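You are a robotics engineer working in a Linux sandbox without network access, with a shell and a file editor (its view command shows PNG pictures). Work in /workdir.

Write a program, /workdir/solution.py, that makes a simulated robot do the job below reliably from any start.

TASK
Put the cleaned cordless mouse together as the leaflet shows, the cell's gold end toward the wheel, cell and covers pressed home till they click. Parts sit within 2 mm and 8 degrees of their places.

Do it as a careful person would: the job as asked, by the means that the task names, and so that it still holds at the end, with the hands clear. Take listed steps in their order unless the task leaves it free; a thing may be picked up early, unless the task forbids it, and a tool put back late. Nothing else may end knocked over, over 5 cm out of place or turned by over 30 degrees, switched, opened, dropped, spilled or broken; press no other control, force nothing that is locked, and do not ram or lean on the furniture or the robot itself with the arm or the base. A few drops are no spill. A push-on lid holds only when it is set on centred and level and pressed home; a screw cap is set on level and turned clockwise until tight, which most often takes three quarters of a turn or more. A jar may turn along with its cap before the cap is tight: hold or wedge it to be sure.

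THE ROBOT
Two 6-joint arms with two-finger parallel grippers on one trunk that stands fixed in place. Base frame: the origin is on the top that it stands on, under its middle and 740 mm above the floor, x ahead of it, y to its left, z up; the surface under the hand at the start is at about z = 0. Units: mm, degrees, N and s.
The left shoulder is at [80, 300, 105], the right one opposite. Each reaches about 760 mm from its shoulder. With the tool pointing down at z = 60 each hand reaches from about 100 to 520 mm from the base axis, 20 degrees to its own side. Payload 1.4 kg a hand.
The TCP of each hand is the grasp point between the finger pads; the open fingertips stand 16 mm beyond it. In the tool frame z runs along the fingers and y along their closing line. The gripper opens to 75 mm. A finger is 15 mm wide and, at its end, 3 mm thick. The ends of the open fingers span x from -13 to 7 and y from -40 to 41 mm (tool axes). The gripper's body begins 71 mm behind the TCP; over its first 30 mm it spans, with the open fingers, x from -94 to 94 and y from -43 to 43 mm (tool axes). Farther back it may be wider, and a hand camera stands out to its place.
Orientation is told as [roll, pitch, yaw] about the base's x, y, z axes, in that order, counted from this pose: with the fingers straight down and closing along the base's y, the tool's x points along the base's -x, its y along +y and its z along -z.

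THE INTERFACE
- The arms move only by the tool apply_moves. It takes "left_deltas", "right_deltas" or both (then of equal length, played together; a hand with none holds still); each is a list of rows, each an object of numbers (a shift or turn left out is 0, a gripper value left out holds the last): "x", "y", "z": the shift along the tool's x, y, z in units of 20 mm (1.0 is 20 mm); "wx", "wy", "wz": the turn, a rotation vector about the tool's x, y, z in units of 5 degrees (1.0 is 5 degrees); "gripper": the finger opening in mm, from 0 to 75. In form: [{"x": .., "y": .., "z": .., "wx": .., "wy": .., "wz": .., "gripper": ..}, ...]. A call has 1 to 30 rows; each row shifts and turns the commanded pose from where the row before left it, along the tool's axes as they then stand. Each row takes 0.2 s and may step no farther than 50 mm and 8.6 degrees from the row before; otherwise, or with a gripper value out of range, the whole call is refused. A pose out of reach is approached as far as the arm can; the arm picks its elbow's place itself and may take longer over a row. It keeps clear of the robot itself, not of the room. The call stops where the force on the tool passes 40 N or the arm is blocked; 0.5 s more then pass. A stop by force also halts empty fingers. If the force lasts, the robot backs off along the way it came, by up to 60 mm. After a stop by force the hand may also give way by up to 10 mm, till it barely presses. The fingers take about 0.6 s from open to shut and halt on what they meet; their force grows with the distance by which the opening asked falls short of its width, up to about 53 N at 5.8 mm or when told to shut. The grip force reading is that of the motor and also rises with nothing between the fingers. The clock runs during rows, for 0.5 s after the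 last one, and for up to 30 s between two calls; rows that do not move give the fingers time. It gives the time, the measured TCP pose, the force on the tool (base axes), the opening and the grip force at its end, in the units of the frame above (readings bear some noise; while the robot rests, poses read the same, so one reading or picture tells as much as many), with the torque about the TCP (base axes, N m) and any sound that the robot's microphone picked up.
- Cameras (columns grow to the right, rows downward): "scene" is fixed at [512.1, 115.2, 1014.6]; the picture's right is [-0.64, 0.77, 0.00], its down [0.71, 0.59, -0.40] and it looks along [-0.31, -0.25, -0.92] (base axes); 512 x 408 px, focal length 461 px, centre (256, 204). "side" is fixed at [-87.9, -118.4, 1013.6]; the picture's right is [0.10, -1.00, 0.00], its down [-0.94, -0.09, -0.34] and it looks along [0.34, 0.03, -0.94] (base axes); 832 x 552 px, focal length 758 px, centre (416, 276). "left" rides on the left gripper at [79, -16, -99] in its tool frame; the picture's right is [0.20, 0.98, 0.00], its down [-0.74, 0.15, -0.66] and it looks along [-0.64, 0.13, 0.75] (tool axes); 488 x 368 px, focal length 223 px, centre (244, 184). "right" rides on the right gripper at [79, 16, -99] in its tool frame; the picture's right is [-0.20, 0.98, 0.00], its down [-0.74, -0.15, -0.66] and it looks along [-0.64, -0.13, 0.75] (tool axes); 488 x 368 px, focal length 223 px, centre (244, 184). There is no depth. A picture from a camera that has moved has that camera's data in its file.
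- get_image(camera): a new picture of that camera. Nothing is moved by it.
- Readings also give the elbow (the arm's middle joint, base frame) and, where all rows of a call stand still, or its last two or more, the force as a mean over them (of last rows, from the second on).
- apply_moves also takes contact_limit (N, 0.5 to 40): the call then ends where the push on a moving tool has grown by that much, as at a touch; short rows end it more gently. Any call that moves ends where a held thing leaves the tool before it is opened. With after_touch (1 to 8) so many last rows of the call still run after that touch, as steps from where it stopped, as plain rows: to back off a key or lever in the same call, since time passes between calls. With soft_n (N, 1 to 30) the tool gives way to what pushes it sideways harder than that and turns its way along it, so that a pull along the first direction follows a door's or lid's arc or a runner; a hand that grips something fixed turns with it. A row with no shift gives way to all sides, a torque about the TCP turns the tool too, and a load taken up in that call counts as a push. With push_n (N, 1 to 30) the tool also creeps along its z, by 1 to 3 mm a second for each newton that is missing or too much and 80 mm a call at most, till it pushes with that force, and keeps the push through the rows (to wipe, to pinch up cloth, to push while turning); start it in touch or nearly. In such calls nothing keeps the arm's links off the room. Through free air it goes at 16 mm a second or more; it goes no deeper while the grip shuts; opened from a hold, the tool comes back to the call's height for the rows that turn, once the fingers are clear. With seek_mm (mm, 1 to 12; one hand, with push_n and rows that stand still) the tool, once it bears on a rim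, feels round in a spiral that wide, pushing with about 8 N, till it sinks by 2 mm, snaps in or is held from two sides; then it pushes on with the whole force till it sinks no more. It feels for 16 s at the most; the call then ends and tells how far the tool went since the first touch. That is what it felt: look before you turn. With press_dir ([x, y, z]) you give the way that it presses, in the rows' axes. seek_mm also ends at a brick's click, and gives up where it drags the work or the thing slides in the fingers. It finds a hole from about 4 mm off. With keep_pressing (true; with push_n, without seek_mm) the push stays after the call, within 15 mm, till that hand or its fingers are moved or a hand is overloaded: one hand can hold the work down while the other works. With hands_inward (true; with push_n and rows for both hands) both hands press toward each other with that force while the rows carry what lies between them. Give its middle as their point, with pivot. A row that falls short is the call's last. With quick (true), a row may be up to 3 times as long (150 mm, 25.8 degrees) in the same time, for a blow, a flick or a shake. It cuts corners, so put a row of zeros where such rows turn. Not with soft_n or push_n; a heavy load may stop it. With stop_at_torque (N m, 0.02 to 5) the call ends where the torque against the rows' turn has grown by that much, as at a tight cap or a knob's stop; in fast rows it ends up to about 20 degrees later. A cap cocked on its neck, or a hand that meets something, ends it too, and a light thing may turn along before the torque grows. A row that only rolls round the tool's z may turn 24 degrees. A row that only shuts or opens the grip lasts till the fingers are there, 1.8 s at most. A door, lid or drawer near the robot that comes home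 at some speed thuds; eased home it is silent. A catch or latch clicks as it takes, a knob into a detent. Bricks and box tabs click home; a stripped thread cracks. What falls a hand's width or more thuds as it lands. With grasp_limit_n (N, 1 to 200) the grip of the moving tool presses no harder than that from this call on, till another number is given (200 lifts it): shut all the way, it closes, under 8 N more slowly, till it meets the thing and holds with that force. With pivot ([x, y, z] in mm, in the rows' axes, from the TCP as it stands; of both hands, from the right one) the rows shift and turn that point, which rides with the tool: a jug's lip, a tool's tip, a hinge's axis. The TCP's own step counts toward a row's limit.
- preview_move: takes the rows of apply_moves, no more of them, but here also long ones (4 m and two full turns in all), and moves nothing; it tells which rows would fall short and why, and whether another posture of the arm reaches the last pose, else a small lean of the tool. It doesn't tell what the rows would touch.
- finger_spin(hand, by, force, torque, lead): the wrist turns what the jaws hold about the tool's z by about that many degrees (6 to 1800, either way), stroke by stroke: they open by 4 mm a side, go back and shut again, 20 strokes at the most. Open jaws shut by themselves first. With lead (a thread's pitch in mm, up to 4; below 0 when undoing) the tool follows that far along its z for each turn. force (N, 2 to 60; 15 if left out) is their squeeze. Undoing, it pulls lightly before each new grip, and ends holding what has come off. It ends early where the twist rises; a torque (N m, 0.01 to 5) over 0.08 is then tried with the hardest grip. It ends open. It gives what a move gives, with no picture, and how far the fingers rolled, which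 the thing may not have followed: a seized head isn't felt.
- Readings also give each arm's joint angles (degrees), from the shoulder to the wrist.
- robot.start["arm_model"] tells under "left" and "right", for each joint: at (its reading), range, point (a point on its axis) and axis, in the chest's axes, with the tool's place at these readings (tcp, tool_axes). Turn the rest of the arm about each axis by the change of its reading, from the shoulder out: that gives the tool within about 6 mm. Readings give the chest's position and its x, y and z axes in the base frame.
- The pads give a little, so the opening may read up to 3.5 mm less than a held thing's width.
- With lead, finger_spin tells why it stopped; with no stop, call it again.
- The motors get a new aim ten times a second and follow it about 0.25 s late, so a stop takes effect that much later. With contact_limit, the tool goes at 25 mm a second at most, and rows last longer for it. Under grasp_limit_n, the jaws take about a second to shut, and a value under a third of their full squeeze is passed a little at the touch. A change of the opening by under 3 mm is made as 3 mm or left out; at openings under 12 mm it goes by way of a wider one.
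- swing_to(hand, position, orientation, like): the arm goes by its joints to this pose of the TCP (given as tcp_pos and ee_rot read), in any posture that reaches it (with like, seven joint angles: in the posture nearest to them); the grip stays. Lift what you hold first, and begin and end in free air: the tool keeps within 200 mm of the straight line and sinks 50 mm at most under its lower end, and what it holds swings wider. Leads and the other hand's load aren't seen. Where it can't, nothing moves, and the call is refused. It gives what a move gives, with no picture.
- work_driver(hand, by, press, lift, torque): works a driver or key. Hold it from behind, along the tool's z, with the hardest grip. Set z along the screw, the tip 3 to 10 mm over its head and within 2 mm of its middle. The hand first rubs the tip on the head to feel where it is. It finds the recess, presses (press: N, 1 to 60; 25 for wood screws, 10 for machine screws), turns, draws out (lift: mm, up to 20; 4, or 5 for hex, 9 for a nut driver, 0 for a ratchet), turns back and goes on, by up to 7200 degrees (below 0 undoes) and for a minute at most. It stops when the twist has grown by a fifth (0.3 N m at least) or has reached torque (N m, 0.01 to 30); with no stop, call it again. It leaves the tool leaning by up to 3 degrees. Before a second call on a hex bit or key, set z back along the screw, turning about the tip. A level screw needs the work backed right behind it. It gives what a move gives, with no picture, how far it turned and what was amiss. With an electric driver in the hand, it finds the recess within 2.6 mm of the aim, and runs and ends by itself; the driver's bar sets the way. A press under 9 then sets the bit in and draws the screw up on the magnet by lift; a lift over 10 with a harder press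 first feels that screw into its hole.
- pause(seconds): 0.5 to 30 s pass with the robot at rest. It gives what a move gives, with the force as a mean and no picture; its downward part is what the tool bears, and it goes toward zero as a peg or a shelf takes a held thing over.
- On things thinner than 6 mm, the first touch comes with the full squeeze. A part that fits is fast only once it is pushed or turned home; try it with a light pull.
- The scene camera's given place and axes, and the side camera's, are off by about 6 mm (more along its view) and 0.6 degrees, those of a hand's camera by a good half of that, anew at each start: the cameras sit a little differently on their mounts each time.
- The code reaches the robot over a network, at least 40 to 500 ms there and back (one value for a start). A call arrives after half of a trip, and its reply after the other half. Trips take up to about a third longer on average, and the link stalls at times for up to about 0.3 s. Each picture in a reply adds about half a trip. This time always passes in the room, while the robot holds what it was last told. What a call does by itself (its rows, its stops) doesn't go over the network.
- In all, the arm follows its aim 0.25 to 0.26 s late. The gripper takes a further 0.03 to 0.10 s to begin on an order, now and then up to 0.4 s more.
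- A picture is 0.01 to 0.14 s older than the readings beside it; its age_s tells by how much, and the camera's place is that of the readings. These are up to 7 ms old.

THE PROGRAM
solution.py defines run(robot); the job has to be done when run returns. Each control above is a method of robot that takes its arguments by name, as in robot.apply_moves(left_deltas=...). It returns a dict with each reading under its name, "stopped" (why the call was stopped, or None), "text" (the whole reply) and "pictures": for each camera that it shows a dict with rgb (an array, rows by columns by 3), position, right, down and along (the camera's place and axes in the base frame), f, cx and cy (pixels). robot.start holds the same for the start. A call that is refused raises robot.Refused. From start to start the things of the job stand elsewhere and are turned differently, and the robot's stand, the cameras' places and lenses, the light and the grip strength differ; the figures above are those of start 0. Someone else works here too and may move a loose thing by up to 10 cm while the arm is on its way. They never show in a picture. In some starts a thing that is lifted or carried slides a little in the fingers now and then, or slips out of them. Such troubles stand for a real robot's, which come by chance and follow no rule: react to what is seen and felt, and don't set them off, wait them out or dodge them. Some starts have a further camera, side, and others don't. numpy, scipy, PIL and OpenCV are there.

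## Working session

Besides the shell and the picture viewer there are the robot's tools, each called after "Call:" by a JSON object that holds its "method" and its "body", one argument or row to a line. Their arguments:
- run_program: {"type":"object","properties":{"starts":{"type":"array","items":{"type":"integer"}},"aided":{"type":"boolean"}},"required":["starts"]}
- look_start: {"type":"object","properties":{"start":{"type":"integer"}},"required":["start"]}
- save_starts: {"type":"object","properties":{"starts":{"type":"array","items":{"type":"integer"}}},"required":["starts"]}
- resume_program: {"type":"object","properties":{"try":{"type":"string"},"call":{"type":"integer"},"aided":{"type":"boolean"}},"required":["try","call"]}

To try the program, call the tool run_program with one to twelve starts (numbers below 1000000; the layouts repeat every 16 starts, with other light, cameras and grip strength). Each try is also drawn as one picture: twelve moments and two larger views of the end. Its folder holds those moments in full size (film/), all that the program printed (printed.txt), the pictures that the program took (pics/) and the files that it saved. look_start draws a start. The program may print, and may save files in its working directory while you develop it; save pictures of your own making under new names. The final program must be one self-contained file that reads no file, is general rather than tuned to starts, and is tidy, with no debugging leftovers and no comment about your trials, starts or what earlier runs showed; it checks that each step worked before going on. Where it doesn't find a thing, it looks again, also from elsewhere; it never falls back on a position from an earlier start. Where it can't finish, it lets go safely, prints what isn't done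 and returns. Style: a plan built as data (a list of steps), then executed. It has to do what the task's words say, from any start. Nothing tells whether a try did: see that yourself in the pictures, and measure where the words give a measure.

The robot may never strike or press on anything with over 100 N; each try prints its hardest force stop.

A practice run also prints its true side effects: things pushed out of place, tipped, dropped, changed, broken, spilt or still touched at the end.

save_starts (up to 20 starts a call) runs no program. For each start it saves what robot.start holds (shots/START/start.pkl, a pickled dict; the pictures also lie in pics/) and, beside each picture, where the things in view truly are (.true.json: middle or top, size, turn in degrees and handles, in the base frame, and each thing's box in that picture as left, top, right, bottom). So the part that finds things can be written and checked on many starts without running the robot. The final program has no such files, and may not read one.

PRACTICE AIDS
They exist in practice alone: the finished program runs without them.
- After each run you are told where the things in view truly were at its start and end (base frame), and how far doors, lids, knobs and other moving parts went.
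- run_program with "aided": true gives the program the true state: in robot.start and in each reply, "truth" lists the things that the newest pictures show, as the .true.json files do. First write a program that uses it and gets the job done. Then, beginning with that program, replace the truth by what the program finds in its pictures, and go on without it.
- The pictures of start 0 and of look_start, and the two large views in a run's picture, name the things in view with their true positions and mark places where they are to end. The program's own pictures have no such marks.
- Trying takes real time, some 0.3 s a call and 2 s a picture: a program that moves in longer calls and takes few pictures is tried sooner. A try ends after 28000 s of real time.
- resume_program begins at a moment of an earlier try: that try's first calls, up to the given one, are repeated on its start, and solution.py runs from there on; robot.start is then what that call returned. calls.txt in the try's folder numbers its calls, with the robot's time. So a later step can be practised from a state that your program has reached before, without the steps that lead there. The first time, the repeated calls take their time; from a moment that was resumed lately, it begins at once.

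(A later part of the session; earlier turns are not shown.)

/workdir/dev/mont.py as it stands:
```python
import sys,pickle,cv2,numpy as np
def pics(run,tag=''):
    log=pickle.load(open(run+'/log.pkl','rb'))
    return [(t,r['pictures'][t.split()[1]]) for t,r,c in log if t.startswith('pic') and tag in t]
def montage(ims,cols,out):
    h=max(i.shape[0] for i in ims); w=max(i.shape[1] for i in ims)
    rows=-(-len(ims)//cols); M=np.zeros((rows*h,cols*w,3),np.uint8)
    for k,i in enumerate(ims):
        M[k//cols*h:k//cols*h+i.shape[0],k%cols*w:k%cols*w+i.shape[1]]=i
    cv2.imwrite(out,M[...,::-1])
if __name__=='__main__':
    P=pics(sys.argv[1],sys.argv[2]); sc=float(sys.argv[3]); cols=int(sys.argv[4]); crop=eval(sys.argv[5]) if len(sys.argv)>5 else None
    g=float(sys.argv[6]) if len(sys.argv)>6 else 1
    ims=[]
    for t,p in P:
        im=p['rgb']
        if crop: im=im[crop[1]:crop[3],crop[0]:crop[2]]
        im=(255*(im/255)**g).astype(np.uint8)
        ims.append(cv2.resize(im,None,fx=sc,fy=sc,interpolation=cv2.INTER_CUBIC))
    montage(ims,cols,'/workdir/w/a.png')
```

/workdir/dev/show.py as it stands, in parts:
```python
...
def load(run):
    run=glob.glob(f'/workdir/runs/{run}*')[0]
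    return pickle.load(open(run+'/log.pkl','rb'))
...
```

```bash
cd /workdir/dev; cat p5_job.py; cat p9_dev.py
```

```text
# ---------------------------------------------------------------- the job

HOVER = 45          # height over a grip or a seat at which the hand arrives
CRUISE = 88         # height of the tool on its way across the table
REGRIP = 60         # the effort that it is worth to save setting a thing down and taking it anew
PITCHES = (0, 10, -10, 19, -19, 27, -27, 34, -34)
NUDGES = (0, 1.5, -1.5, 0)      # offsets along the mouse with which a part is offered, one after the other


def hold(point, side, pitch):
    """The tool's pose in a part's frame, with the fingertips at a point, the camera toward the
    part's nose (side 1) or tail (-1), and the hand tipped about the fingers' closing line."""
    slope = np.sin(np.radians(pitch))
    return (shift(*point) @ flat(0, 12 * slope * side, 5.5 * abs(slope), -90 * side)
            @ DOWN @ turn(y=pitch) @ shift(*-FINGERTIPS))


def levelled(place):
    return flat(*place[:3, 3], yaw_of(place))


def nearby(place, other):
    off = gap(levelled(place), levelled(other))
    return length(off[:2]) < 28 and abs(off[5]) < 18


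class Bench:
    """The two arms, and what is known about the things on the table."""

    def __init__(self, robot):
        self.robot = robot
        self.arms = [Arm(robot, side) for side in ('left', 'right')]
        self.ways = list(itertools.product(self.arms, (1, -1), PITCHES))
        self.barred = set()                    # (part, way) for which the robot refused to come to the seat
        self.places = {}                       # where the loose parts and the mouse were last seen
        self.fitted = {BOTTOM: np.eye(4)}      # the parts in the mouse, with their poses in the shell
        self.mouse = BOTTOM
        self.leaflet = find_leaflet(Shot(robot.start['pictures']['scene']))
        self.taken = np.zeros((0, 2))          # points of the table on which something lies

    # ---- getting about

    def effort(self, arm, tool):
        """How awkward it is for an arm to come down to a pose of the tool; infinite if it cannot."""
        low = arm.solve(tool)
        high = arm.solve(shift(z=HOVER) @ tool, low) if arm.margin(low) > 3 else None
        margin = min(arm.margin(low), arm.margin(high))
        if margin < 3:
            return np.inf
        room, own = np.minimum(arm.clearance(low, self.leaflet), arm.clearance(high, self.leaflet))
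        if room < 8 or own < -15:
            return np.inf
        return 2 * max(0, 13 - margin) + max(0, 30 - room) / 2 + max(0, 25 - own) + max(0, low[1] - 30) / 5

    def routes(self, arm, goal):
        """Joint paths to a pose that keep clear of the room, the directest first."""
        def raised(joints):
            tool = arm.tool_at(joints)
            for lift in np.arange(max(CRUISE - tool[2, 3], 0), 0, -10):
                higher = arm.solve(shift(z=lift) @ tool, joints)
                if arm.margin(higher) > 1:
                    return higher
            return joints

        def leg(start, end):
            tools = [arm.tool_at(start + (end - start) * share) for share in np.linspace(0, 1, 5)]
            steps = sum(max(length(gap(a, b)[:3]) / 28, length(gap(a, b)[3:]) / 5) for a, b in zip(tools, tools[1:]))
            shares = np.linspace(0, np.pi, int(steps) + 4)[1:]
            return [start + (end - start) * (1 - np.cos(share)) / 2 for share in shares] if steps > 0.05 else []

        end = arm.solve(goal)
        if arm.margin(end) < 0:
            return
        first, last = raised(arm.joints), raised(end)
        folded = [arm.solve(flat(*arm.points[0, :2], 0, 0) @ flat(radius, 0, 110, 0) @ DOWN) for radius in (250, 330)]
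        detours = [[]] + [[np.r_[heading, middle[1:5], roll] for heading, roll in stops] for middle in folded
                          for stops in ([(last[0], last[5])], [(first[0], first[5]), (last[0], last[5])],
                                        [(first[0], first[5]), (0, first[5]), (0, last[5]), (last[0], last[5])])]
        least = min(12, *(arm.clearance(joints, self.leaflet)[0] - 1 for joints in (arm.joints, end)))
        for detour in detours:
            stops = [arm.joints, first, *detour, last, end]
            path = sum((leg(a, b) for a, b in zip(stops, stops[1:])), []) + [end]
            if all(arm.clearance(joints, self.leaflet)[0] > least for joints in path):
                yield path

    def travel(self, arm, goal, height=HOVER, opening=None):
        """Takes one hand to some height over a pose, with the other arm out of its way.
        Gives False if there is no way there, or none from there down to the pose."""
        for other in self.arms:
            if other is not arm:
                self.park(other)
        for path in self.routes(arm, shift(z=height) @ goal):
            low = arm.solve(goal, path[-1])
            if arm.margin(low) > 0 and arm.allows(path + [low]):
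                arm.follow(path, opening)
                return True
        return False

    def park(self, arm):
        if arm.parked:
            return
        for path in self.routes(arm, flat(*arm.points[0, :2], 0, 85 * arm.outward) @ shift(230, 0, 120) @ DOWN):
            if arm.allows(path):
                arm.follow(path)
                arm.parked = True
                return
        raise Trouble(f'the {arm.side} arm finds no way to its rest')

    # ---- looking

    def loose(self):
        return [part for part in PARTS if part not in self.fitted]

    def survey(self):
        """Finds the free table, and the things whose place is not known, in a picture of the whole scene."""
        for arm in self.arms:
            self.park(arm)
        shot = Shot(self.robot.get_image(camera='scene')['pictures']['scene'])
        self.leaflet = find_leaflet(shot) or self.leaflet
        grid = lattice(WORK_X[::2], WORK_Y[::2], [6])[:, :, 0]
        self.taken = grid[shot.read(1 - shot.occupied, grid) < 0.4][:, :2]
        if self.leaflet:
            shot.hide(self.leaflet)
        for part in [self.mouse] + self.loose():
            if part not in self.places:
                score, body = shot.find(part, shot.spots(part, 6))
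                note('survey', part.name, score, body and body.pose, shot=shot, bodies=[body])
                if score > 0.6:
                    self.places[part] = flat(*body.pose[:2, 3], part.rest, yaw_of(body.pose))

    def locate(self, part):
        if part not in self.places:
            self.survey()
        if part not in self.places:
            raise Trouble(f'the {part.name} was not found')
        return self.places[part]

    def level(self, arm, part, *bodies):
        """The first body lies flat on the table, so any tilt that it shows is the hand's own."""
        if part.spin is None and bodies[0].fit > 0.5:
            arm.learn(np.degrees(np.cross(bodies[0].pose[:3, 2], (0, 0, 1))), bodies)

    def spot(self, arm, part):
        """Looks for a part with a hand's camera, first where it is thought to be. Gives its body."""
        expected = self.places.pop(part)
        for lift in (0, 60):
            if lift:
                arm.rise(lift)
            shot = arm.look()
            score, body = shot.best(part, [expected @ turn(z=yaw) for yaw in (-15, -7, 0, 7, 15)], 30)
            if score < 0.7:
                score, body = max((score, body), shot.find(part, shot.spots(part, 4)), key=lambda match: match[0])
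            note('spot', part.name, score, body and body.fit, body and body.pose, shot=shot, bodies=[body])
            if score > 0.58 and body.fit > 0.4:
                self.level(arm, part, body)
                if part.spin is None and nearby(expected, body.pose):
                    arm.learn((0, 0, 0.6 * wrap(yaw_of(expected) - yaw_of(body.pose))), [body])
                self.places[part] = flat(*body.pose[:2, 3], part.rest, yaw_of(body.pose))
                return body
        raise Trouble(f'the {part.name} is not where it was seen')

    def track(self, arm, part, body):
        """The body of a part on the table once more, after a short move of the hand."""
        shot = arm.look()
        body = Body(part.model, levelled(body.pose), part.spread(3, 3, 4, 1.5, 1.5, 3))
        body.expected = body.pose
        score = shot.slide(body, 8)
        shot.fit([body])
        note('track', part.name, score, body.fit, untwist(inverse(body.expected) @ body.pose), shot=shot, bodies=[body])
        if body.fit < 0.25 or score < 0.45:
            self.places.pop(part)
            raise Trouble(f'the {part.name} was lost from view')
        self.level(arm, part, body)
        return body

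    def feel(self, arm):
        """Measures how the part lies in the fingers; it may have slid or swung about their closing line."""
        part, shot = arm.held, arm.look(False)
        if arm.opening < part.width - 4.5:
            arm.held = None
            raise Trouble(f'the {part.name} slipped out')
        score, best = 0, None
        for swings in ([0], [-12, 12, -25, 25, -40, 40, -55, 55, -70, 70, -85, 85] * (part is not WHEEL)):
            for swing in swings if score < 0.68 else []:
                place = arm.tool @ shift(z=12) @ turn(y=swing) @ shift(z=-12) @ arm.in_hand
                body = Body(part.model, place, part.spread(1, 3, 3, 6, 2, 3), place)
                shot.slide(body, 8)
                shot.fit([body])
                score, best = max((score, best), (shot.rate(body), body), key=lambda match: match[0])
        note('feel', score, best.fit, untwist(inverse(arm.tool @ arm.in_hand) @ best.pose), shot=shot, bodies=[best])
        if score < 0.45:
            raise Trouble(f'the {part.name} lies badly in the fingers')
        arm.in_hand = inverse(arm.tool) @ best.pose
        off = untwist(inverse(arm.in_hand) @ inverse(arm.grip))
        if length(off[:3]) > 7 or abs(off[3]) > 14:
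            raise Trouble(f'the {part.name} has slid in the fingers')

    def watch(self, arm, mouse, touching=False):
        """Measures the mouse and the part in the fingers in one picture. Gives the mouse's body."""
        part, shot = arm.held, arm.look(False)
        held = Body(part.model, arm.tool @ arm.in_hand, part.spread(0.5, 1, 1, 2 + 3 * touching, 1, 1.5))
        mouse = Body(mouse.model, levelled(mouse.pose), np.array([2, 2, 2, 1, 1, 1.5]))
        held.expected, mouse.expected = held.pose, mouse.pose
        a = shot.slide(held, 3, [mouse])
        b = shot.slide(mouse, 8, [held])
        shot.fit([mouse, held])
        note('watch', (b, a), (mouse.fit, held.fit), untwist(inverse(mouse.expected) @ mouse.pose), untwist(inverse(held.expected) @ held.pose), shot=shot, bodies=[mouse, held])
        if mouse.fit < 0.3:
            self.places.pop(self.mouse)
            raise Trouble('the mouse was lost from view')
        if not touching:
            self.level(arm, self.mouse, mouse, held)
        arm.in_hand = inverse(arm.tool) @ held.pose
        self.places[self.mouse] = flat(*mouse.pose[:2, 3], 0, yaw_of(mouse.pose))
        if held.fit < 0.45 and part is not WHEEL or arm.opening < part.width - 4.5:
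            self.feel(arm)
        return mouse

    # ---- choosing grips

    def efforts(self, part, places, ways=None):
        """For each way to hold a part, the effort of holding it at the easiest of these places."""
        ways = self.ways if ways is None else ways
        return {way: min(self.effort(way[0], place @ hold(part.grip, *way[1:])) for place in places) for way in ways}

    def picking(self, part):
        return {way: effort + abs(way[2]) / 3 for way, effort in self.efforts(part, [self.locate(part)]).items()}

    def placing(self, part, mouse):
        """For each way to hold a part, the effort of fitting it so into a mouse that lies there."""
        ways = [way for way in self.ways if abs(way[2] - part.pitch / 2) < 16 and (part, way) not in self.barred]
        return {way: effort + abs(way[2] - part.pitch) * 1.3 + max(0, -part.view * way[1])
                for way, effort in self.efforts(part, [mouse @ seat for seat in self.seats(part)], ways).items()}

    @staticmethod
    def seats(part):
        return [shift(*part.seat)] + [flat(*part.seat, 180)] * (part is WHEEL)

    def free_places(self, part, yaws):
        """Poses on the free table between the arms, with a cost for the lack of room round each."""
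        rim = part.model.points[ConvexHull(part.model.points[:, :2]).vertices]
        rim = np.vstack([rim, rim / 2, (0, 0, 0)])
        tree = cKDTree(np.vstack([self.others(part), (0, 0)]))
        for x, y, yaw in itertools.product(range(170, 360, 20), range(-160, 161, 20), yaws):
            place = flat(x, y, part.rest, yaw)
            room = tree.query(apply(place, rim)[:, :2])[0].min()
            if room > 18:
                yield 2 * max(0, 42 - room) + length(place[:2, 3] - (210, 0)) / 10, place

    def others(self, part):
        """The points of the table that are taken by other things than this part."""
        if part not in self.places:
            return self.taken
        return self.taken[length(self.taken - self.places[part][:2, 3]) > 1.4 * part.radius + 18]

    # ---- taking up and setting down

    def take(self, part, costs):
        """Takes a part up from the table in the cheapest way that the robot allows.
        Gives that way, or None if the part turns out to lie elsewhere."""
        place = self.locate(part)
        for way in sorted((way for way in costs if costs[way] < np.inf), key=costs.get)[:8]:
            arm, grip = way[0], hold(part.grip, *way[1:])
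            if self.travel(arm, place @ grip, HOVER + 10, min(75, part.width + 22)):
                break
        else:
            raise Trouble(f'no hand reaches the {part.name}')
        note('take', part.name, arm.side, *way[1:], costs[way])
        others = self.others(part)
        body = self.spot(arm, part)
        if not nearby(place, body.pose):
            self.taken = others
            return None
        for height, tolerance in ((part.top - part.grip[2] + 8, (2.5, 2.5, 4, 3, 3, 3)), (0, (1.3, 1.3, 1.1, 2.5, 2.5, 2.5))):
            for attempt in range(4):
                goal = shift(z=height) @ levelled(body.pose) @ grip
                note('near', gap(arm.tool, goal))
                if attempt and (abs(gap(arm.tool, goal)) < 1.3 * np.array(tolerance)).all():
                    break
                arm.settle(goal, tolerance)
                body = self.track(arm, part, body)
        offset = (inverse(levelled(body.pose)) @ arm.tool @ inverse(grip))[:3, 3]
        arm.fingers(0, part.squeeze)
        note('gripped', arm.opening, arm.skew)
        self.places.pop(part)
        arm.held, arm.grip, arm.in_hand = part, grip, inverse(grip) @ shift(0, -offset[1], -offset[2])
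        if not part.width - 4.5 < arm.opening < part.width + 2.5:
            self.let_go(arm)
            raise Trouble(f'the grip on the {part.name} failed')
        self.taken = others
        arm.rise(HOVER - 15)
        self.feel(arm)
        return way

    def let_go(self, arm):
        part, arm.held = arm.held, None
        arm.fingers(min(75, part.width + 13))
        arm.rise(HOVER - 5)

    def set_down(self, arm, places):
        """Puts what the hand holds on the table, at the first of these poses that it can reach."""
        part = arm.held
        swing = untwist(arm.grip @ arm.in_hand)[3]
        lie = turn(x=swing - np.clip(swing, -20, 20))
        lie = shift(z=-apply(lie, part.model.points)[:, 2].min() - part.rest) @ lie
        goals = ((place, place @ lie @ inverse(arm.in_hand)) for place in places)
        for place, goal in itertools.islice((pair for pair in goals if self.effort(arm, pair[1]) < 40), 8):
            if self.travel(arm, goal, 25):
                arm.follow(arm.line(shift(z=-6) @ goal, 3), touching=True)
                arm.play([arm.joints])
                self.places[part] = place
                self.taken = np.vstack([self.taken, apply(place, part.model.points)[:, :2]])
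                self.let_go(arm)
                return
        raise Trouble(f'there is no place for the {part.name}')

    def move(self, part, places):
        """Lays a part at one of these poses, the first that some grip allows."""
        for _ in range(3):
            picking = {way: effort for way, effort in self.picking(part).items() if effort < np.inf}
            ways = sorted(picking, key=picking.get)[:10]
            costs = {}
            for rank, place in enumerate(places):
                for way, effort in self.efforts(part, [place], ways).items():
                    costs[way] = min(costs.get(way, np.inf), picking[way] + effort + rank)
                if min(costs.values(), default=0) < rank + 15:
                    break
            way = self.take(part, costs)
            if way:
                return self.set_down(way[0], places)
        raise Trouble(f'the {part.name} does not lie still')

    def bring(self, part):
        """Takes a part with a grip in which it can be fitted, laying it otherwise first if need be."""
        for _ in range(4):
            picking, placing = self.picking(part), self.placing(part, self.locate(self.mouse))
            costs = {way: picking[way] + placing[way] + 2 * way[0].parked for way in placing}
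            best = min(placing, key=placing.get)
            note('bring', part.name, min(costs.values()), placing[best])
            if placing[best] == np.inf:
                self.set_out(self.mouse)
            elif min(costs.values()) > placing[best] + REGRIP:
                spots = sorted(self.free_places(part, range(0, 360, 30)), key=lambda spot: spot[0])[:240]
                self.move(part, [place for _, place in spots if self.efforts(part, [place], [best])[best] < 8])
            else:
                way = self.take(part, costs)
                if way:
                    return way
        raise Trouble(f'there is no grip in which the {part.name} can be fitted')

    # ---- putting a part in

    def carry(self, way):
        """Takes the held part over its seat. Gives the mouse's body and the seat."""
        arm, part = way[0], way[0].held
        for _ in range(3):
            place = self.places[self.mouse]
            seat = min(self.seats(part), key=lambda seat: self.effort(arm, place @ seat @ inverse(arm.in_hand)))
            goal = place @ seat @ inverse(arm.in_hand)
            if self.effort(arm, goal) == np.inf or not self.travel(arm, goal):
                self.barred.add((part, way))
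                raise Trouble(f'the {part.name} needs another grip')
            self.feel(arm)
            mouse = self.spot(arm, self.mouse)
            if nearby(place, mouse.pose):
                return mouse, seat
            self.barred.clear()
        raise Trouble('the mouse does not lie still')

    def error(self, arm, mouse, seat):
        return untwist(inverse(mouse.pose) @ arm.tool @ arm.in_hand @ inverse(seat) @ shift(*seat[:3, 3])) - np.r_[seat[:3, 3], 0, 0, 0]

    def insert(self, arm, mouse, seat, nudge):
        """Lowers the held part into its seat, station by station. Gives the mouse's body and whether
        the part went home."""
        part, clicks = arm.held, arm.clicks
        for number, (offset, height, tolerance) in enumerate(part.way_in):
            if number:
                arm.rise(height - self.error(arm, mouse, seat)[2])
                mouse = self.watch(arm, mouse)
            for attempt in range(6):
                goal = levelled(mouse.pose) @ shift(0, offset + nudge, height) @ seat
                off = gap(arm.tool @ arm.in_hand, goal)
                note('station', height, off)
                if (attempt or number) and length(off[:2]) < tolerance * (1 + attempt / 8) and abs(off[2]) < 2.5 and length(off[3:]) < 2.5:
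                    break
                arm.settle(goal @ inverse(arm.in_hand), (0.55 * tolerance, 0.55 * tolerance, 1.5, 1.2, 1.2, 0.9))
                mouse = self.watch(arm, mouse)
        arm.follow(arm.line(shift(*off[:2], off[2] - height - 4) @ arm.tool, 2), touching=True)
        for force in (0, 9, 17, 27) if part.clicks else (0,):
            if force:
                arm.lean(force)
            else:
                arm.play([arm.joints])
            if arm.clicks > clicks:
                note('clicked', force)
                return mouse, True
            mouse = self.watch(arm, mouse, touching=True)
            off = self.error(arm, mouse, seat)
            note('down', force, off)
            if off[2] > (7 if part.clicks else 3.5) or length(off[:2]) > 3.5 or length(off[3:]) > 8:
                return mouse, False
        return mouse, not part.clicks

    def check(self, arm, part, mouse, seat):
        """Makes sure that a part that has been let go sits in its seat; from then on it counts to the mouse."""
        shot = arm.look()
        mouse = Body(mouse.model, levelled(mouse.pose), np.array([3, 3, 3, 1.5, 1.5, 2]))
        shot.slide(mouse, 8, [Body(part.model, mouse.pose @ seat)])
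        body = Body(part.model, mouse.pose @ seat, part.spread(1.5, 1.5, 1.5, 4, 4, 4))
        shot.fit([mouse, body])
        off = untwist(inverse(mouse.pose @ seat) @ body.pose)
        note('check', off, mouse.fit, body.fit, shot.slide(body, 0, [mouse]), shot=shot, bodies=[mouse, body])
        self.fitted[part] = seat
        self.places.pop(self.mouse)
        pieces = sum((moved(each.model.pieces, place) for each, place in self.fitted.items()), [])
        self.mouse = replace(BOTTOM, name='mouse', model=Model(pieces))
        self.places[self.mouse] = flat(*mouse.pose[:2, 3], 0, yaw_of(mouse.pose))

    # ---- the steps

    def set_out(self, mouse):
        """Lays the shell where the hands can work on it, unless it lies well enough."""
        def awkwardness(place):
            return sum(min(40, max(self.effort(arm, place @ hold((0, y, 16), side, 0)) for y in (-22, 30)))
                       for arm in self.arms for side in (1, -1))

        def toil(place):
            return sum(min(effort + min(picking[way], REGRIP) for way, effort in self.placing(part, place).items())
                       for part, picking in pickings.items())

        present = self.locate(mouse)
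        self.barred.clear()
        pickings = {part: self.picking(part) for part in self.loose() if part in self.places}
        spots = sorted(self.free_places(mouse, range(45, 136, 15)), key=lambda spot: spot[0])[:60]
        spots = sorted(((cost + awkwardness(place), place) for cost, place in spots), key=lambda spot: spot[0])
        spots = [(cost, place @ turn(z=yaw)) for cost, place in spots for yaw in (0, 180)]
        best = sorted(((cost / 2 + toil(place), place) for cost, place in spots[:6]), key=lambda spot: spot[0])
        note('set out', toil(present), best)
        if not best or toil(present) < best[0][0] + REGRIP / 2:
            return
        self.move(mouse, [place for _, place in best + spots[6:]])

    def fit(self, part):
        """Puts a part into its seat in the mouse, and presses it home if it is one that clicks."""
        way = self.bring(part)
        arm = way[0]
        mouse, seat = self.carry(way)
        for nudge in NUDGES:
            mouse, home = self.insert(arm, mouse, seat, nudge)
            if home:
                self.let_go(arm)
                return self.check(arm, part, mouse, seat)
            arm.rise(max(8, part.way_in[0][1] + 4 - self.error(arm, mouse, seat)[2]))
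            self.feel(arm)
            mouse = self.watch(arm, mouse)
        raise Trouble(f'the {part.name} does not go home')

    def free_hands(self):
        """Puts down whatever a hand holds, on the free table near it."""
        for arm in self.arms:
            if arm.held and arm.opening < arm.held.width - 4.5:
                arm.held = None
            if arm.held:
                here = levelled(arm.tool @ arm.in_hand)
                arm.rise(max(0, 70 - arm.tool[2, 3]))
                spots = sorted(self.free_places(arm.held, yaw_of(here) + np.array([0, 40, -40, 80, -80])),
                               key=lambda spot: spot[0] + length(gap(here, spot[1])) / 10)
                self.set_down(arm, [place for _, place in spots])


PLAN = [(Bench.set_out, BOTTOM), (Bench.fit, BOARD), (Bench.fit, WHEEL), (Bench.fit, CELL),
        (Bench.fit, BUTTON_COVER), (Bench.fit, PALM_COVER)]


def run(robot):
    bench = Bench(robot)
    for arm in bench.arms:
        arm.calibrate(robot.start['pictures'][arm.side])
    for step, part in PLAN:
        for attempt in range(3):
            try:
                bench.free_hands()
                step(bench, part)
                break
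            except Trouble as trouble:
                note('TROUBLE', trouble)
        else:
            print('not done', part.name)
            break
    bench.free_hands()
    for arm in bench.arms:
        bench.park(arm)




# ---- development only
import pickle, time, traceback
CALLS, NOTES = [], []
def _fmt(a):
    if isinstance(a, np.ndarray) and a.shape == (4, 4): return f'<{a[0,3]:.1f} {a[1,3]:.1f} {a[2,3]:.1f} yaw {yaw_of(a):.1f} tilt {tilt_of(a):.1f}>'
    if isinstance(a, np.ndarray): return '[' + ' '.join(f'{x:.1f}' for x in a.ravel()) + ']'
    if isinstance(a, (float, np.floating)): return f'{a:.2f}'
    if isinstance(a, (tuple, list)): return '(' + ' '.join(map(_fmt, a)) + ')'
    return str(a)
def note(*args, shot=None, bodies=()):
    text = f'{len(CALLS)} ' + ' '.join(map(_fmt, args))
    entry = dict(text=text, call=len(CALLS), kind=args[0])
    if shot is not None:
        pic = max([i for i, c in enumerate(CALLS) if c[0] == 'get_image'], default=None)
        pack = lambda bs: [(b.model.pieces, b.pose.copy(), b.spread, b.expected) for b in bs if b is not None]
        entry.update(pic=pic, camera=shot.camera, blockers=pack(shot.blockers), bodies=pack(bodies))
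    NOTES.append(entry)
class Recorder:
    def __init__(self, robot): self._r = robot; self.start = robot.start; self.Refused = robot.Refused
    def __getattr__(self, name):
        def call(**kw):
            try: reply = getattr(self._r, name)(**kw)
            except self._r.Refused as e:
                CALLS.append((name, kw, ('refused', str(e)))); raise
            CALLS.append((name, kw, reply)); return reply
        return call
_run = run
def run(robot):
    t = time.process_time()
    try: _run(Recorder(robot))
    except Exception: note('CRASH', traceback.format_exc()); print(traceback.format_exc()[-600:])
    note('cpu', time.process_time() - t)
    open('notes.txt', 'w').write('\n'.join(n['text'] for n in NOTES) + '\n')
    pickle.dump((robot.start, CALLS, NOTES), open('log.pkl', 'wb'))
```

```bash
cd /workdir; ls runs; cat dev/show.py; cat runs/*_start17/notes.txt | cut -c1-170 | head -150
```

```text
002_start4
003_start4
004_start4
005_start4
007_start58
008_start20
009_start4
010_start4
011_start2
012_start3
013_start17
013_start22
013_start25
013_start29
"""show.py RUN call,call,... [size] [out] [cols] [raw]"""
import sys
from dv import *
def load(run):
    run=glob.glob(f'/workdir/runs/{run}*')[0]
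    return pickle.load(open(run+'/log.pkl','rb'))
_m={}
def body(b):
    k=id(b[0])
    if k not in _m: _m[k]=Model(b[0])
    return Body(_m[k],b[1].copy(),b[2],b[3])
def shot_of(L,n):
    pic=list(L[1][n['pic']][2]['pictures'].values())[0]
    return Shot(pic,n['camera'],[body(b) for b in n['blockers']])
if __name__=='__main__':
    L=load(sys.argv[1]); calls=[int(x) for x in sys.argv[2].split(',')]
    size=float(sys.argv[3]) if len(sys.argv)>3 else 150; out=int(sys.argv[4]) if len(sys.argv)>4 else 400; cols=int(sys.argv[5]) if len(sys.argv)>5 else 3
    raw=len(sys.argv)>6
    ims=[]
    for n in L[2]:
        if n['call'] in calls and 'pic' in n:
            s=shot_of(L,n); bs=[body(b) for b in n['bodies']]
            if not bs: ims.append(cv2.resize(s.rgb.astype(np.uint8),(out,int(out*.75)))); continue
            at=apply(bs[-1].pose,bs[-1].model.points.mean(0))
            if raw: ims.append(draw(s,[],size,out,at=at,text=n['text'][:50]))
            ims.append(draw(s,bs,size,out,at=at,text=n['text'][:50]))
    montage(ims,cols,'/workdir/w/a.png')
5 survey bottom shell 0.89 <401.1 111.6 -1.6 yaw 15.4 tilt 0.9>
5 survey board 0.82 <221.2 116.9 -0.2 yaw -178.8 tilt 0.6>
5 survey wheel 0.77 <251.7 -27.7 12.0 yaw -3.8 tilt 0.0>
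5 survey cell 0.71 <216.5 351.9 7.7 yaw -75.2 tilt 0.0>
5 survey button cover 0.82 <364.6 -61.3 -3.6 yaw 4.5 tilt 1.0>
5 survey palm cover 0.85 <159.6 -170.6 0.2 yaw -125.9 tilt 0.3>
5 set out 316.49 ((59.05 <170.0 -80.0 0.0 yaw 90.0 tilt 0.0>) (60.63 <170.0 40.0 0.0 yaw -90.0 tilt 0.0>) (70.30 <170.0 40.0 0.0 yaw 90.0 tilt 0.0>) (73.27 <170.0 40.0 0.
8 take bottom shell left 1 0 2.28
9 spot bottom shell 0.84 0.88 <409.9 108.0 -1.5 yaw 16.6 tilt 2.9>
9 near [9.1 2.9 -33.6 -2.1 0.4 1.2]
11 track bottom shell 0.79 0.90 [1.1 1.0 0.5 -0.1 -0.1 0.3]
11 near [-0.7 1.3 -0.8 0.1 0.1 0.2]
11 near [-0.7 1.3 -24.7 0.1 0.1 0.2]
17 track bottom shell 0.75 0.82 [-0.2 -0.5 0.6 -0.3 -0.1 0.1]
17 near [0.4 -0.8 0.6 0.1 -0.4 1.1]
18 gripped 52.50 [2.5 -1.9 -0.7]
20 feel 0.80 0.76 [0.3 1.5 -1.7 0.4 0.4 0.8]
26 bring board 11.00 2.14
28 take board left -1 10 11.00
29 spot board 0.86 0.95 <223.9 118.7 -0.6 yaw -176.9 tilt 2.9>
29 near [6.4 2.7 -40.4 0.2 2.6 1.6]
31 track board 0.78 0.94 [1.2 1.0 -0.2 -0.5 -0.4 -0.1]
31 near [0.1 -1.4 0.5 0.8 0.2 -0.1]
31 near [0.1 -1.4 -13.2 0.8 0.2 -0.1]
33 track board 0.78 0.95 [0.7 0.5 0.4 0.1 0.4 -0.0]
33 near [-1.0 0.1 1.2 -0.1 -0.4 0.0]
34 gripped 15.30 [-0.2 -3.1 -1.8]
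36 feel 0.79 0.92 [-0.1 0.3 0.8 -1.5 -0.2 -0.8]
40 feel 0.65 0.78 [0.1 -0.1 0.3 0.6 0.1 -0.1]
41 spot bottom shell 0.84 0.91 <165.5 -75.9 1.4 yaw 88.6 tilt 3.3>
41 station 21 [-3.9 4.4 -22.3 1.1 2.3 -1.2]
47 watch (0.74 0.67) (0.90 0.91) [1.0 -1.2 0.9 -0.2 0.4 0.3] [0.0 -0.0 0.1 0.2 -0.1 0.1]
47 station 21 [1.7 1.4 0.8 -0.8 -0.4 0.2]
51 watch (0.78 0.68) (0.90 0.88) [-0.0 -0.3 -0.5 0.0 0.0 0.0] [0.0 -0.0 0.3 0.6 0.0 -0.1]
51 station 21 [0.3 -0.7 -0.2 -1.1 -0.6 -0.3]
53 watch (0.77 0.68) (0.91 0.86) [-0.4 0.5 -0.6 0.1 -0.0 0.0] [-0.0 0.0 -0.0 -0.0 -0.1 0.0]
53 station 10.50 [1.9 -1.1 -1.0 -1.0 -0.5 -0.3]
61 watch (0.77 0.70) (0.91 0.90) [0.1 -0.2 0.8 -0.1 0.3 0.0] [0.0 0.0 0.0 -0.0 0.1 -0.0]
61 station 10.50 [-0.1 -0.8 0.8 -1.7 -0.0 0.7]
69 watch (0.78 0.69) (0.93 0.90) [0.0 0.2 0.0 -0.0 -0.1 0.1] [-0.0 0.0 -0.1 -0.1 0.0 0.1]
69 station 10.50 [-0.3 -0.7 0.4 -1.4 0.1 0.4]
77 watch (0.78 0.70) (0.92 0.87) [0.2 -0.1 -0.1 0.0 0.2 0.0] [-0.0 0.0 -0.0 0.0 -0.0 0.0]
77 station 10.50 [-0.0 -0.4 0.2 -1.5 -0.0 0.4]
80 watch (0.77 0.69) (0.91 0.89) [-0.5 -0.1 -0.5 -0.0 -0.0 -0.1] [-0.0 -0.0 -0.1 -0.4 -0.1 0.2]
80 down 0 [0.5 0.4 0.5 -0.4 -1.4 -0.1]
83 check [0.1 0.3 0.6 0.1 -0.3 -0.5] 0.93 0.71 0.75
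83 bring wheel 15.00 0.00
90 take wheel right -1 0 15.00
91 spot wheel 0.80 0.74 <262.0 -21.7 15.1 yaw -3.9 tilt 0.0>
91 near [12.2 5.5 -35.1 -0.5 -0.5 -0.2]
93 track wheel 0.79 0.79 [2.4 -1.4 -1.0 0.0 0.4 -0.8]
93 near [2.3 -1.5 -0.7 0.0 0.1 -0.9]
93 near [2.3 -1.5 -15.9 0.0 0.1 -0.9]
95 track wheel 0.69 0.85 [-0.6 0.2 -0.0 -0.0 0.3 -0.6]
95 near [0.2 0.4 0.5 -0.2 -0.1 -0.6]
96 gripped 7.00 [0.0 0.0 0.0]
98 feel 0.84 0.78 [0.1 1.2 1.8 0.0 -0.7 0.3]
102 feel 0.51 0.38 [-0.0 -0.3 0.4 -0.0 -0.2 0.4]
103 spot mouse 0.77 0.88 <173.2 -70.5 3.0 yaw 90.0 tilt 0.2>
103 station 18.50 [3.6 5.5 -21.8 0.4 0.0 -0.5]
111 watch (0.71 0.66) (0.87 0.66) [-0.5 -0.7 -0.1 0.4 -0.3 -0.2] [-0.0 -0.2 0.2 -0.0 0.1 -0.3]
111 station 18.50 [0.3 -0.4 -1.2 0.5 0.9 -0.7]
114 watch (0.72 0.58) (0.77 0.67) [0.3 0.2 -0.3 0.3 -0.6 -0.0] [-0.0 -0.2 0.0 0.0 0.2 -0.1]
114 down 0 [-0.0 0.3 1.1 -1.3 1.3 0.5]
117 check [-0.1 0.6 -0.2 -0.4 -1.3 0.6] 0.84 0.59 0.66
117 bring cell 29.80 0.00
123 take cell left -1 19 29.80
124 spot cell 0.84 0.85 <233.8 344.7 5.8 yaw -70.7 tilt 0.4>
124 near [16.6 -6.3 -36.3 -0.2 -0.4 4.4]
126 track cell 0.82 0.72 [-2.8 -0.8 -2.2 1.0 0.0 -0.7]
126 near [-2.0 3.0 -1.8 -0.0 -0.1 -0.6]
126 near [-2.0 3.0 -20.8 -0.0 -0.1 -0.6]
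135 track cell 0.73 0.65 [-3.5 0.1 0.0 0.6 0.0 0.3]
135 near [-1.3 4.3 -2.3 0.6 -1.2 0.5]
143 track cell 0.74 0.79 [-0.5 0.9 -0.0 1.1 0.0 0.4]
143 near [-0.2 4.6 -2.8 1.0 0.2 -0.1]
151 track cell 0.74 0.72 [0.2 -0.6 0.2 1.6 0.0 -0.6]
151 near [-0.8 4.2 -2.1 1.2 -1.1 -0.6]
159 track cell 0.74 0.71 [0.3 -0.1 0.8 1.2 -0.0 0.1]
160 gripped 13.30 [-3.1 -3.0 -0.9]
162 feel 0.76 0.85 [-0.1 -0.2 0.7 1.8 0.0 -0.3]
166 feel 0.61 0.51 [0.1 -0.1 0.3 0.1 0.0 0.1]
167 spot mouse 0.78 0.86 <171.0 -77.3 1.0 yaw 89.2 tilt 0.5>
167 station 17.50 [-12.1 -2.3 -23.7 0.8 1.3 -0.2]
176 watch (0.73 0.68) (0.82 0.73) [0.8 -1.5 0.6 0.2 0.1 0.5] [0.1 0.0 0.1 0.7 0.0 0.3]
176 station 17.50 [1.7 1.5 2.7 1.3 -2.3 -0.5]
184 watch (0.76 0.69) (0.85 0.73) [-0.1 -0.1 -0.1 -0.3 0.2 0.1] [0.1 -0.0 0.2 0.5 -0.0 -0.1]
184 station 17.50 [0.1 -0.2 0.3 0.9 -3.0 -0.3]
192 watch (0.73 0.71) (0.82 0.75) [0.3 0.0 0.0 0.2 -0.2 -0.2] [-0.1 0.1 -0.3 0.1 -0.0 0.1]
192 station 17.50 [0.3 0.3 1.1 0.4 -1.2 -0.1]
195 watch (0.70 0.69) (0.80 0.66) [-0.3 -1.6 -0.4 -0.0 0.2 -0.3] [-0.5 -0.2 0.1 -2.4 0.0 -0.7]
195 down 0 [-1.1 0.3 2.7 -1.5 0.9 -0.0]
197 clicked 9
200 check [0.2 0.1 -1.0 0.5 -0.8 1.1] 0.79 0.73 0.83
200 bring button cover 2.42 0.00
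207 take button cover right -1 0 2.42
208 spot button cover 0.64 0.67 <375.2 -54.6 -0.1 yaw 6.0 tilt 0.3>
208 near [13.2 4.9 -27.3 -0.7 0.3 1.4]
210 track button cover 0.62 0.64 [1.5 -1.9 -0.2 0.2 -0.1 -0.4]
210 near [1.5 -2.0 -1.0 -0.1 0.1 -0.3]
210 near [1.5 -2.0 -31.3 -0.1 0.1 -0.3]
212 track button cover 0.56 0.62 [-0.9 0.5 0.1 -0.1 -0.1 0.1]
212 near [0.2 1.1 0.3 -0.0 -0.2 0.2]
213 gripped 52.80 [-0.9 0.2 -1.0]
215 feel 0.80 0.79 [0.1 0.1 2.2 -0.1 -0.3 0.1]
218 feel 0.77 0.79 [-0.0 0.0 -0.0 -0.0 0.0 -0.0]
219 spot mouse 0.78 0.81 <177.0 -71.5 3.1 yaw 88.4 tilt 0.7>
219 station 26 [3.2 7.9 -14.5 0.2 -0.6 -1.3]
222 watch (0.79 0.80) (0.80 0.81) [0.1 -0.3 0.1 -0.2 -0.1 0.0] [-0.0 -0.0 0.0 0.1 0.0 0.0]
222 station 26 [-0.1 -0.5 -1.4 0.1 -0.2 0.1]
224 watch (0.80 0.72) (0.76 0.66) [-0.0 0.3 -0.6 0.2 0.0 -0.0] [0.0 0.0 -0.0 -0.1 0.1 -0.1]
224 station 9 [0.0 -0.5 1.2 0.3 -0.0 0.2]
227 watch (0.81 0.73) (0.77 0.65) [-0.0 0.0 0.3 0.0 -0.0 -0.1] [0.0 0.1 -0.0 0.2 -0.0 0.0]
227 down 0 [0.3 0.3 0.4 0.1 0.4 -0.0]
229 clicked 9
232 check [0.0 0.5 -0.5 0.8 -0.3 -0.1] 0.78 0.76 0.74
232 bring palm cover 0.00 0.00
234 take palm cover right 1 0 0.00
235 spot palm cover 0.63 0.43 <170.3 -164.5 0.6 yaw -124.2 tilt 1.5>
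235 near [12.1 6.8 -23.8 0.4 -0.2 1.7]
237 track palm cover 0.70 0.33 [-0.6 0.4 0.3 -0.6 -0.3 -1.5]
237 near [1.0 0.7 0.6 0.6 -0.3 -1.5]
237 near [1.0 0.7 -29.5 0.6 -0.3 -1.5]
239 track palm cover 0.67 0.52 [-0.1 -0.1 0.2 -0.4 -0.7 -0.0]
239 near [0.4 1.2 0.5 -0.0 0.6 -0.2]
240 gripped 52.80 [-0.9 -0.6 -1.3]
242 feel 0.78 0.92 [-0.3 -0.2 0.7 -0.6 0.5 -0.3]
246 feel 0.70 0.72 [-0.1 0.1 -0.1 0.4 0.4 -0.2]
247 spot mouse 0.71 0.69 <178.7 -72.2 2.4 yaw 87.9 tilt 1.6>
247 station 33 [4.7 -3.4 -9.0 1.1 -1.0 -1.1]
250 watch (0.76 0.73) (0.67 0.84) [-0.2 -0.3 0.3 -0.1 0.1 0.0] [0.0 -0.0 -0.2 -0.0 0.2 0.2]
250 station 33 [0.1 -0.6 1.2 0.1 -0.0 -0.2]
252 watch (0.73 0.68) (0.67 0.66) [-0.0 0.1 -0.6 0.3 0.0 0.0] [-0.1 0.1 -0.3 0.5 0.0 -0.3]
252 station 9 [-2.8 -0.6 0.5 -0.1 0.0 0.1]
255 watch (0.74 0.70) (0.71 0.69) [-0.1 0.4 0.2 0.1 0.2 -0.1] [0.0 0.1 0.1 0.1 0.0 0.0]
255 station 9 [0.2 -0.1 0.4 -0.2 -0.8 0.1]
258 watch (0.72 0.72) (0.70 0.78) [0.7 -1.0 -0.2 0.0 -0.2 0.5] [0.0 -0.1 0.1 0.9 -0.5 0.7]
258 down 0 [-0.2 -0.1 0.6 1.7 -0.4 0.2]
261 watch (0.73 0.72) (0.74 0.72) [0.1 0.1 0.2 0.1 -0.3 0.1] [-0.1 -0.2 0.1 -2.4 -0.1 0.6]
261 down 9 [-0.5 0.2 0.1 -0.9 -0.3 0.8]
263 clicked 17
266 check [0.0 -0.3 -1.0 -3.8 -0.9 -0.1] 0.83 0.60 0.78
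269 cpu 59.09
```

```bash
cd /workdir; python3 - <<'E'
import json,glob
f=glob.glob('shots/29/pics/*scene*.true.json')[0]
for t in (lambda d: d if isinstance(d,list) else d.get('things',d))(json.load(open(f))): print(t)
E
grep -n "cell" runs/013_start29/notes.txt | head -3; sed -n '/bring cell/,$p' runs/013_start29/notes.txt | cut -c1-150 | head -50; cat dev/dv.py
```

```text
{'name': 'mouse bottom shell', 'centre': [255.0, -35.0, 10.0], 'size': [54.0, 108.0, 19.0], 'yaw': -25.0, 'tilt': 0, 'foot_top_z': [0.0, 19.0], 'box': [264, 185, 295, 226]}
{'name': 'mouse board', 'centre': [341.0, -147.0, 8.0], 'size': [30.0, 30.0, 16.0], 'yaw': 43.0, 'tilt': 0, 'foot_top_z': [0.0, 16.0], 'box': [331, 201, 345, 214]}
{'name': 'mouse wheel', 'centre': [348.0, 104.0, 12.0], 'size': [17.0, 24.0, 24.0], 'yaw': 159.0, 'tilt': 0, 'foot_top_z': [0.0, 24.0], 'box': [256, 140, 262, 149]}
{'name': 'penlight cell', 'centre': [215.0, 322.0, 7.0], 'size': [14.0, 50.0, 14.0], 'yaw': -58.0, 'tilt': 0, 'foot_top_z': [0.0, 14.0], 'box': [155, 123, 165, 142]}
{'name': 'button cover', 'centre': [127.0, -182.0, 14.0], 'size': [54.0, 54.0, 29.0], 'yaw': -8.0, 'tilt': 0, 'foot_top_z': [0.0, 29.0], 'box': [283, 273, 313, 304]}
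{'name': 'palm cover', 'centre': [291.0, -232.0, 15.0], 'size': [54.0, 54.0, 29.0], 'yaw': -136.0, 'tilt': 0, 'foot_top_z': [0.0, 29.0], 'box': [343, 232, 371, 257]}
{'name': 'wheel holder', 'centre': [268.0, 155.0, 5.0], 'size': [40.0, 40.0, 10.0], 'yaw': -90.0, 'tilt': 0, 'foot_top_z': [0.0, 10.0], 'box': [212, 147, 234, 167]}
{'name': 'cell rest', 'centre': [218.0, 230.0, 3.0], 'size': [32.0, 60.0, 6.0], 'yaw': -90.0, 'tilt': 0, 'foot_top_z': [0.0, 6.0], 'box': [175, 142, 200, 165]}
{'name': 'leaflet', 'centre': [525.0, 37.0, 133.0], 'size': [420.0, 193.0, 265.0], 'yaw': -96.0, 'tilt': 0, 'foot_top_z': [0.0, 265.0], 'box': [240, 0, 442, 191]}
{'name': 'scorched cell', 'centre': [229.0, 635.0, 13.0], 'size': [64.0, 18.0, 18.0], 'yaw': -90.0, 'tilt': 4, 'foot_top_z': [3.0, 23.0], 'box': [71, 55, 92, 73]}
{'name': 'spare cell rest', 'centre': [228.0, 635.0, 3.0], 'size': [76.0, 36.0, 7.0], 'yaw': -90.0, 'tilt': 0, 'foot_top_z': [0.0, 7.0], 'box': [69, 56, 97, 79]}
4:5 survey cell 0.78 <209.1 320.5 7.3 yaw -61.2 tilt 0.1>
105:169 bring cell 32.47 0.39
106:171 take cell left -1 19 32.47
169 bring cell 32.47 0.39
171 take cell left -1 19 32.47
172 spot cell 0.83 0.77 <220.1 322.0 4.7 yaw -56.8 tilt 1.7>
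172 near [13.8 1.7 -36.8 -0.1 -0.7 4.5]
174 track cell 0.85 0.64 [-2.2 -3.4 -2.3 0.9 -0.0 0.8]
174 near [-4.2 1.4 -2.3 0.5 0.0 0.7]
176 track cell 0.85 0.74 [-1.9 3.3 -6.2 0.3 0.0 -0.2]
176 near [0.3 3.5 -7.7 0.1 0.3 -0.2]
178 track cell 0.79 0.75 [-0.9 -1.1 -1.4 0.5 0.0 -0.2]
178 near [0.4 0.6 -1.6 -0.2 -0.4 -0.1]
178 near [0.4 0.6 -20.6 -0.2 -0.4 -0.1]
187 track cell 0.75 0.80 [-0.1 -0.5 0.5 1.4 0.0 -0.1]
187 near [1.6 1.3 -6.6 0.9 -1.3 -0.2]
196 track cell 0.75 0.80 [-0.2 0.2 1.0 1.8 -0.0 -0.1]
196 near [2.5 1.7 -6.6 0.3 0.2 -0.3]
205 track cell 0.76 0.80 [-0.7 -0.4 -1.2 1.6 0.0 0.1]
205 near [1.3 1.1 -6.4 1.1 -2.0 0.1]
214 track cell 0.75 0.80 [0.8 -0.1 -0.3 1.4 -0.0 -0.2]
215 gripped 13.40 [1.4 -4.4 1.1]
217 feel 0.82 0.90 [-0.4 -0.2 4.2 10.3 0.0 -0.7]
221 feel 0.69 0.53 [0.4 -0.7 2.6 -0.2 -0.0 0.3]
222 spot mouse 0.69 0.82 <180.5 2.1 4.9 yaw 89.8 tilt 3.6>
222 station 17.50 [-9.2 -6.0 -12.6 -1.9 5.2 -0.2]
231 watch (0.63 0.80) (0.85 0.58) [-1.0 -0.9 0.5 0.0 -0.1 0.2] [0.1 0.0 -0.1 0.2 0.0 0.7]
231 station 17.50 [-0.3 -3.9 8.2 -0.6 0.9 -0.4]
237 watch (0.71 0.81) (0.88 0.67) [0.0 -0.5 0.5 -0.1 0.1 -0.0] [-0.1 -0.1 -0.1 -0.9 0.0 0.3]
237 station 17.50 [0.2 -0.2 1.4 -0.6 1.3 -0.2]
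240 watch (0.65 0.79) (0.79 0.68) [-0.0 -1.6 0.0 -0.0 -0.2 0.1] [0.0 0.0 0.1 0.5 0.0 -0.0]
240 down 0 [-0.1 -0.0 2.0 -2.0 -0.1 0.0]
243 watch (0.64 0.79) (0.76 0.67) [0.2 -0.1 -0.1 -0.0 -0.3 -0.0] [-0.0 0.0 -0.0 -0.0 0.0 0.1]
243 down 9 [-0.1 -0.0 2.1 -2.3 -0.2 -0.0]
246 watch (0.65 0.80) (0.79 0.69) [-0.5 0.4 -0.0 0.1 -0.3 -0.1] [-0.4 0.0 0.1 -0.7 -0.0 -1.5]
246 down 17 [-0.5 -0.0 2.2 -3.4 -0.3 -1.5]
249 watch (0.64 0.80) (0.76 0.66) [0.3 0.5 -0.2 0.0 -0.2 0.0] [0.0 -0.0 0.0 0.1 0.0 -0.1]
249 down 27 [-0.5 -0.1 2.2 -3.3 -0.3 -1.6]
251 feel 0.58 0.39 [-0.0 -0.6 0.6 -6.8 -0.0 1.3]
252 watch (0.53 0.76) (0.30 0.69) [-0.3 -4.4 0.3 -0.0 -0.0 -0.3] [-0.0 -0.2 0.3 -0.4 0.0 -0.5]
252 TROUBLE the mouse was lost from view
264 survey mouse 0.73 <193.8 -62.1 2.8 yaw 89.9 tilt 1.4>
264 bring cell 8.33 0.00
267 take cell right 1 19 8.33
268 spot cell 0.58 0.28 <214.4 -45.9 10.5 yaw 93.7 tilt 0.5>
270 spot cell 0.62 0.42 <214.8 -47.6 8.3 yaw 90.4 tilt 0.1>
270 bring cell 6.33 0.00
272 take cell right 1 19 6.33
273 spot cell 0.58 0.29 <213.5 -49.2 12.9 yaw 87.8 tilt 0.6>
275 spot cell 0.58 0.29 <213.6 -49.9 12.7 yaw 87.4 tilt 0.2>
275 TROUBLE the cell is not where it was seen
278 survey cell 0.64 <218.8 -57.0 7.3 yaw 90.7 tilt 0.1>
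278 bring cell 8.33 0.00
"""dev helpers"""
import pickle,glob,json,time
exec(''.join(open(f'/workdir/dev/{n}.py').read() for n in('p1_geometry','p2_models','p3_vision')))
np.set_printoptions(precision=2,suppress=True,linewidth=220)
TN={'bottom shell':'mouse bottom shell','board':'mouse board','wheel':'mouse wheel','cell':'penlight cell','button cover':'button cover','palm cover':'palm cover'}
def truth(n):
    T={}
    for f in glob.glob(f'/workdir/shots/{n}/pics/*.true.json'):
        d=json.load(open(f)); d=d if isinstance(d,list) else d.get('things',d)
        for t in d:
            if t['centre'][1]<440: T[t['name']]=t
    return T
def draw(shot,bodies,size=None,out=400,at=None,g=0.6,text=''):
    X=apply(inverse(shot.camera),apply(bodies[0].pose,bodies[0].model.points.mean(0)) if at is None else at)
    size=size or np.ptp(bodies[0].model.points,axis=0).max()*1.7
    c=shot.pixels(X); k=out/(size*shot.focal/X[2]); M=np.array([[k,0,out/2-k*c[0]],[0,k,out/2-k*c[1]]])
    im=cv2.warpAffine((255*(shot.rgb/255)**g).astype(np.uint8),M,(out,out),flags=cv2.INTER_CUBIC)
    for b,col in zip(bodies,[(255,0,255),(255,255,0),(0,255,255)]*3):
        for p in np.round(shot.edges(b,list(bodies)+shot.blockers,True)[1]*k+M[:,2]).astype(int):
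            if 0<=p[0]<out-1 and 0<=p[1]<out-1: im[p[1]:p[1]+1+(k>4),p[0]:p[0]+1+(k>4)]=col
    cv2.putText(im,text,(3,14),0,.45,(0,0,0),3); cv2.putText(im,text,(3,14),0,.45,(255,255,255),1)
    return im
from mont import montage
```

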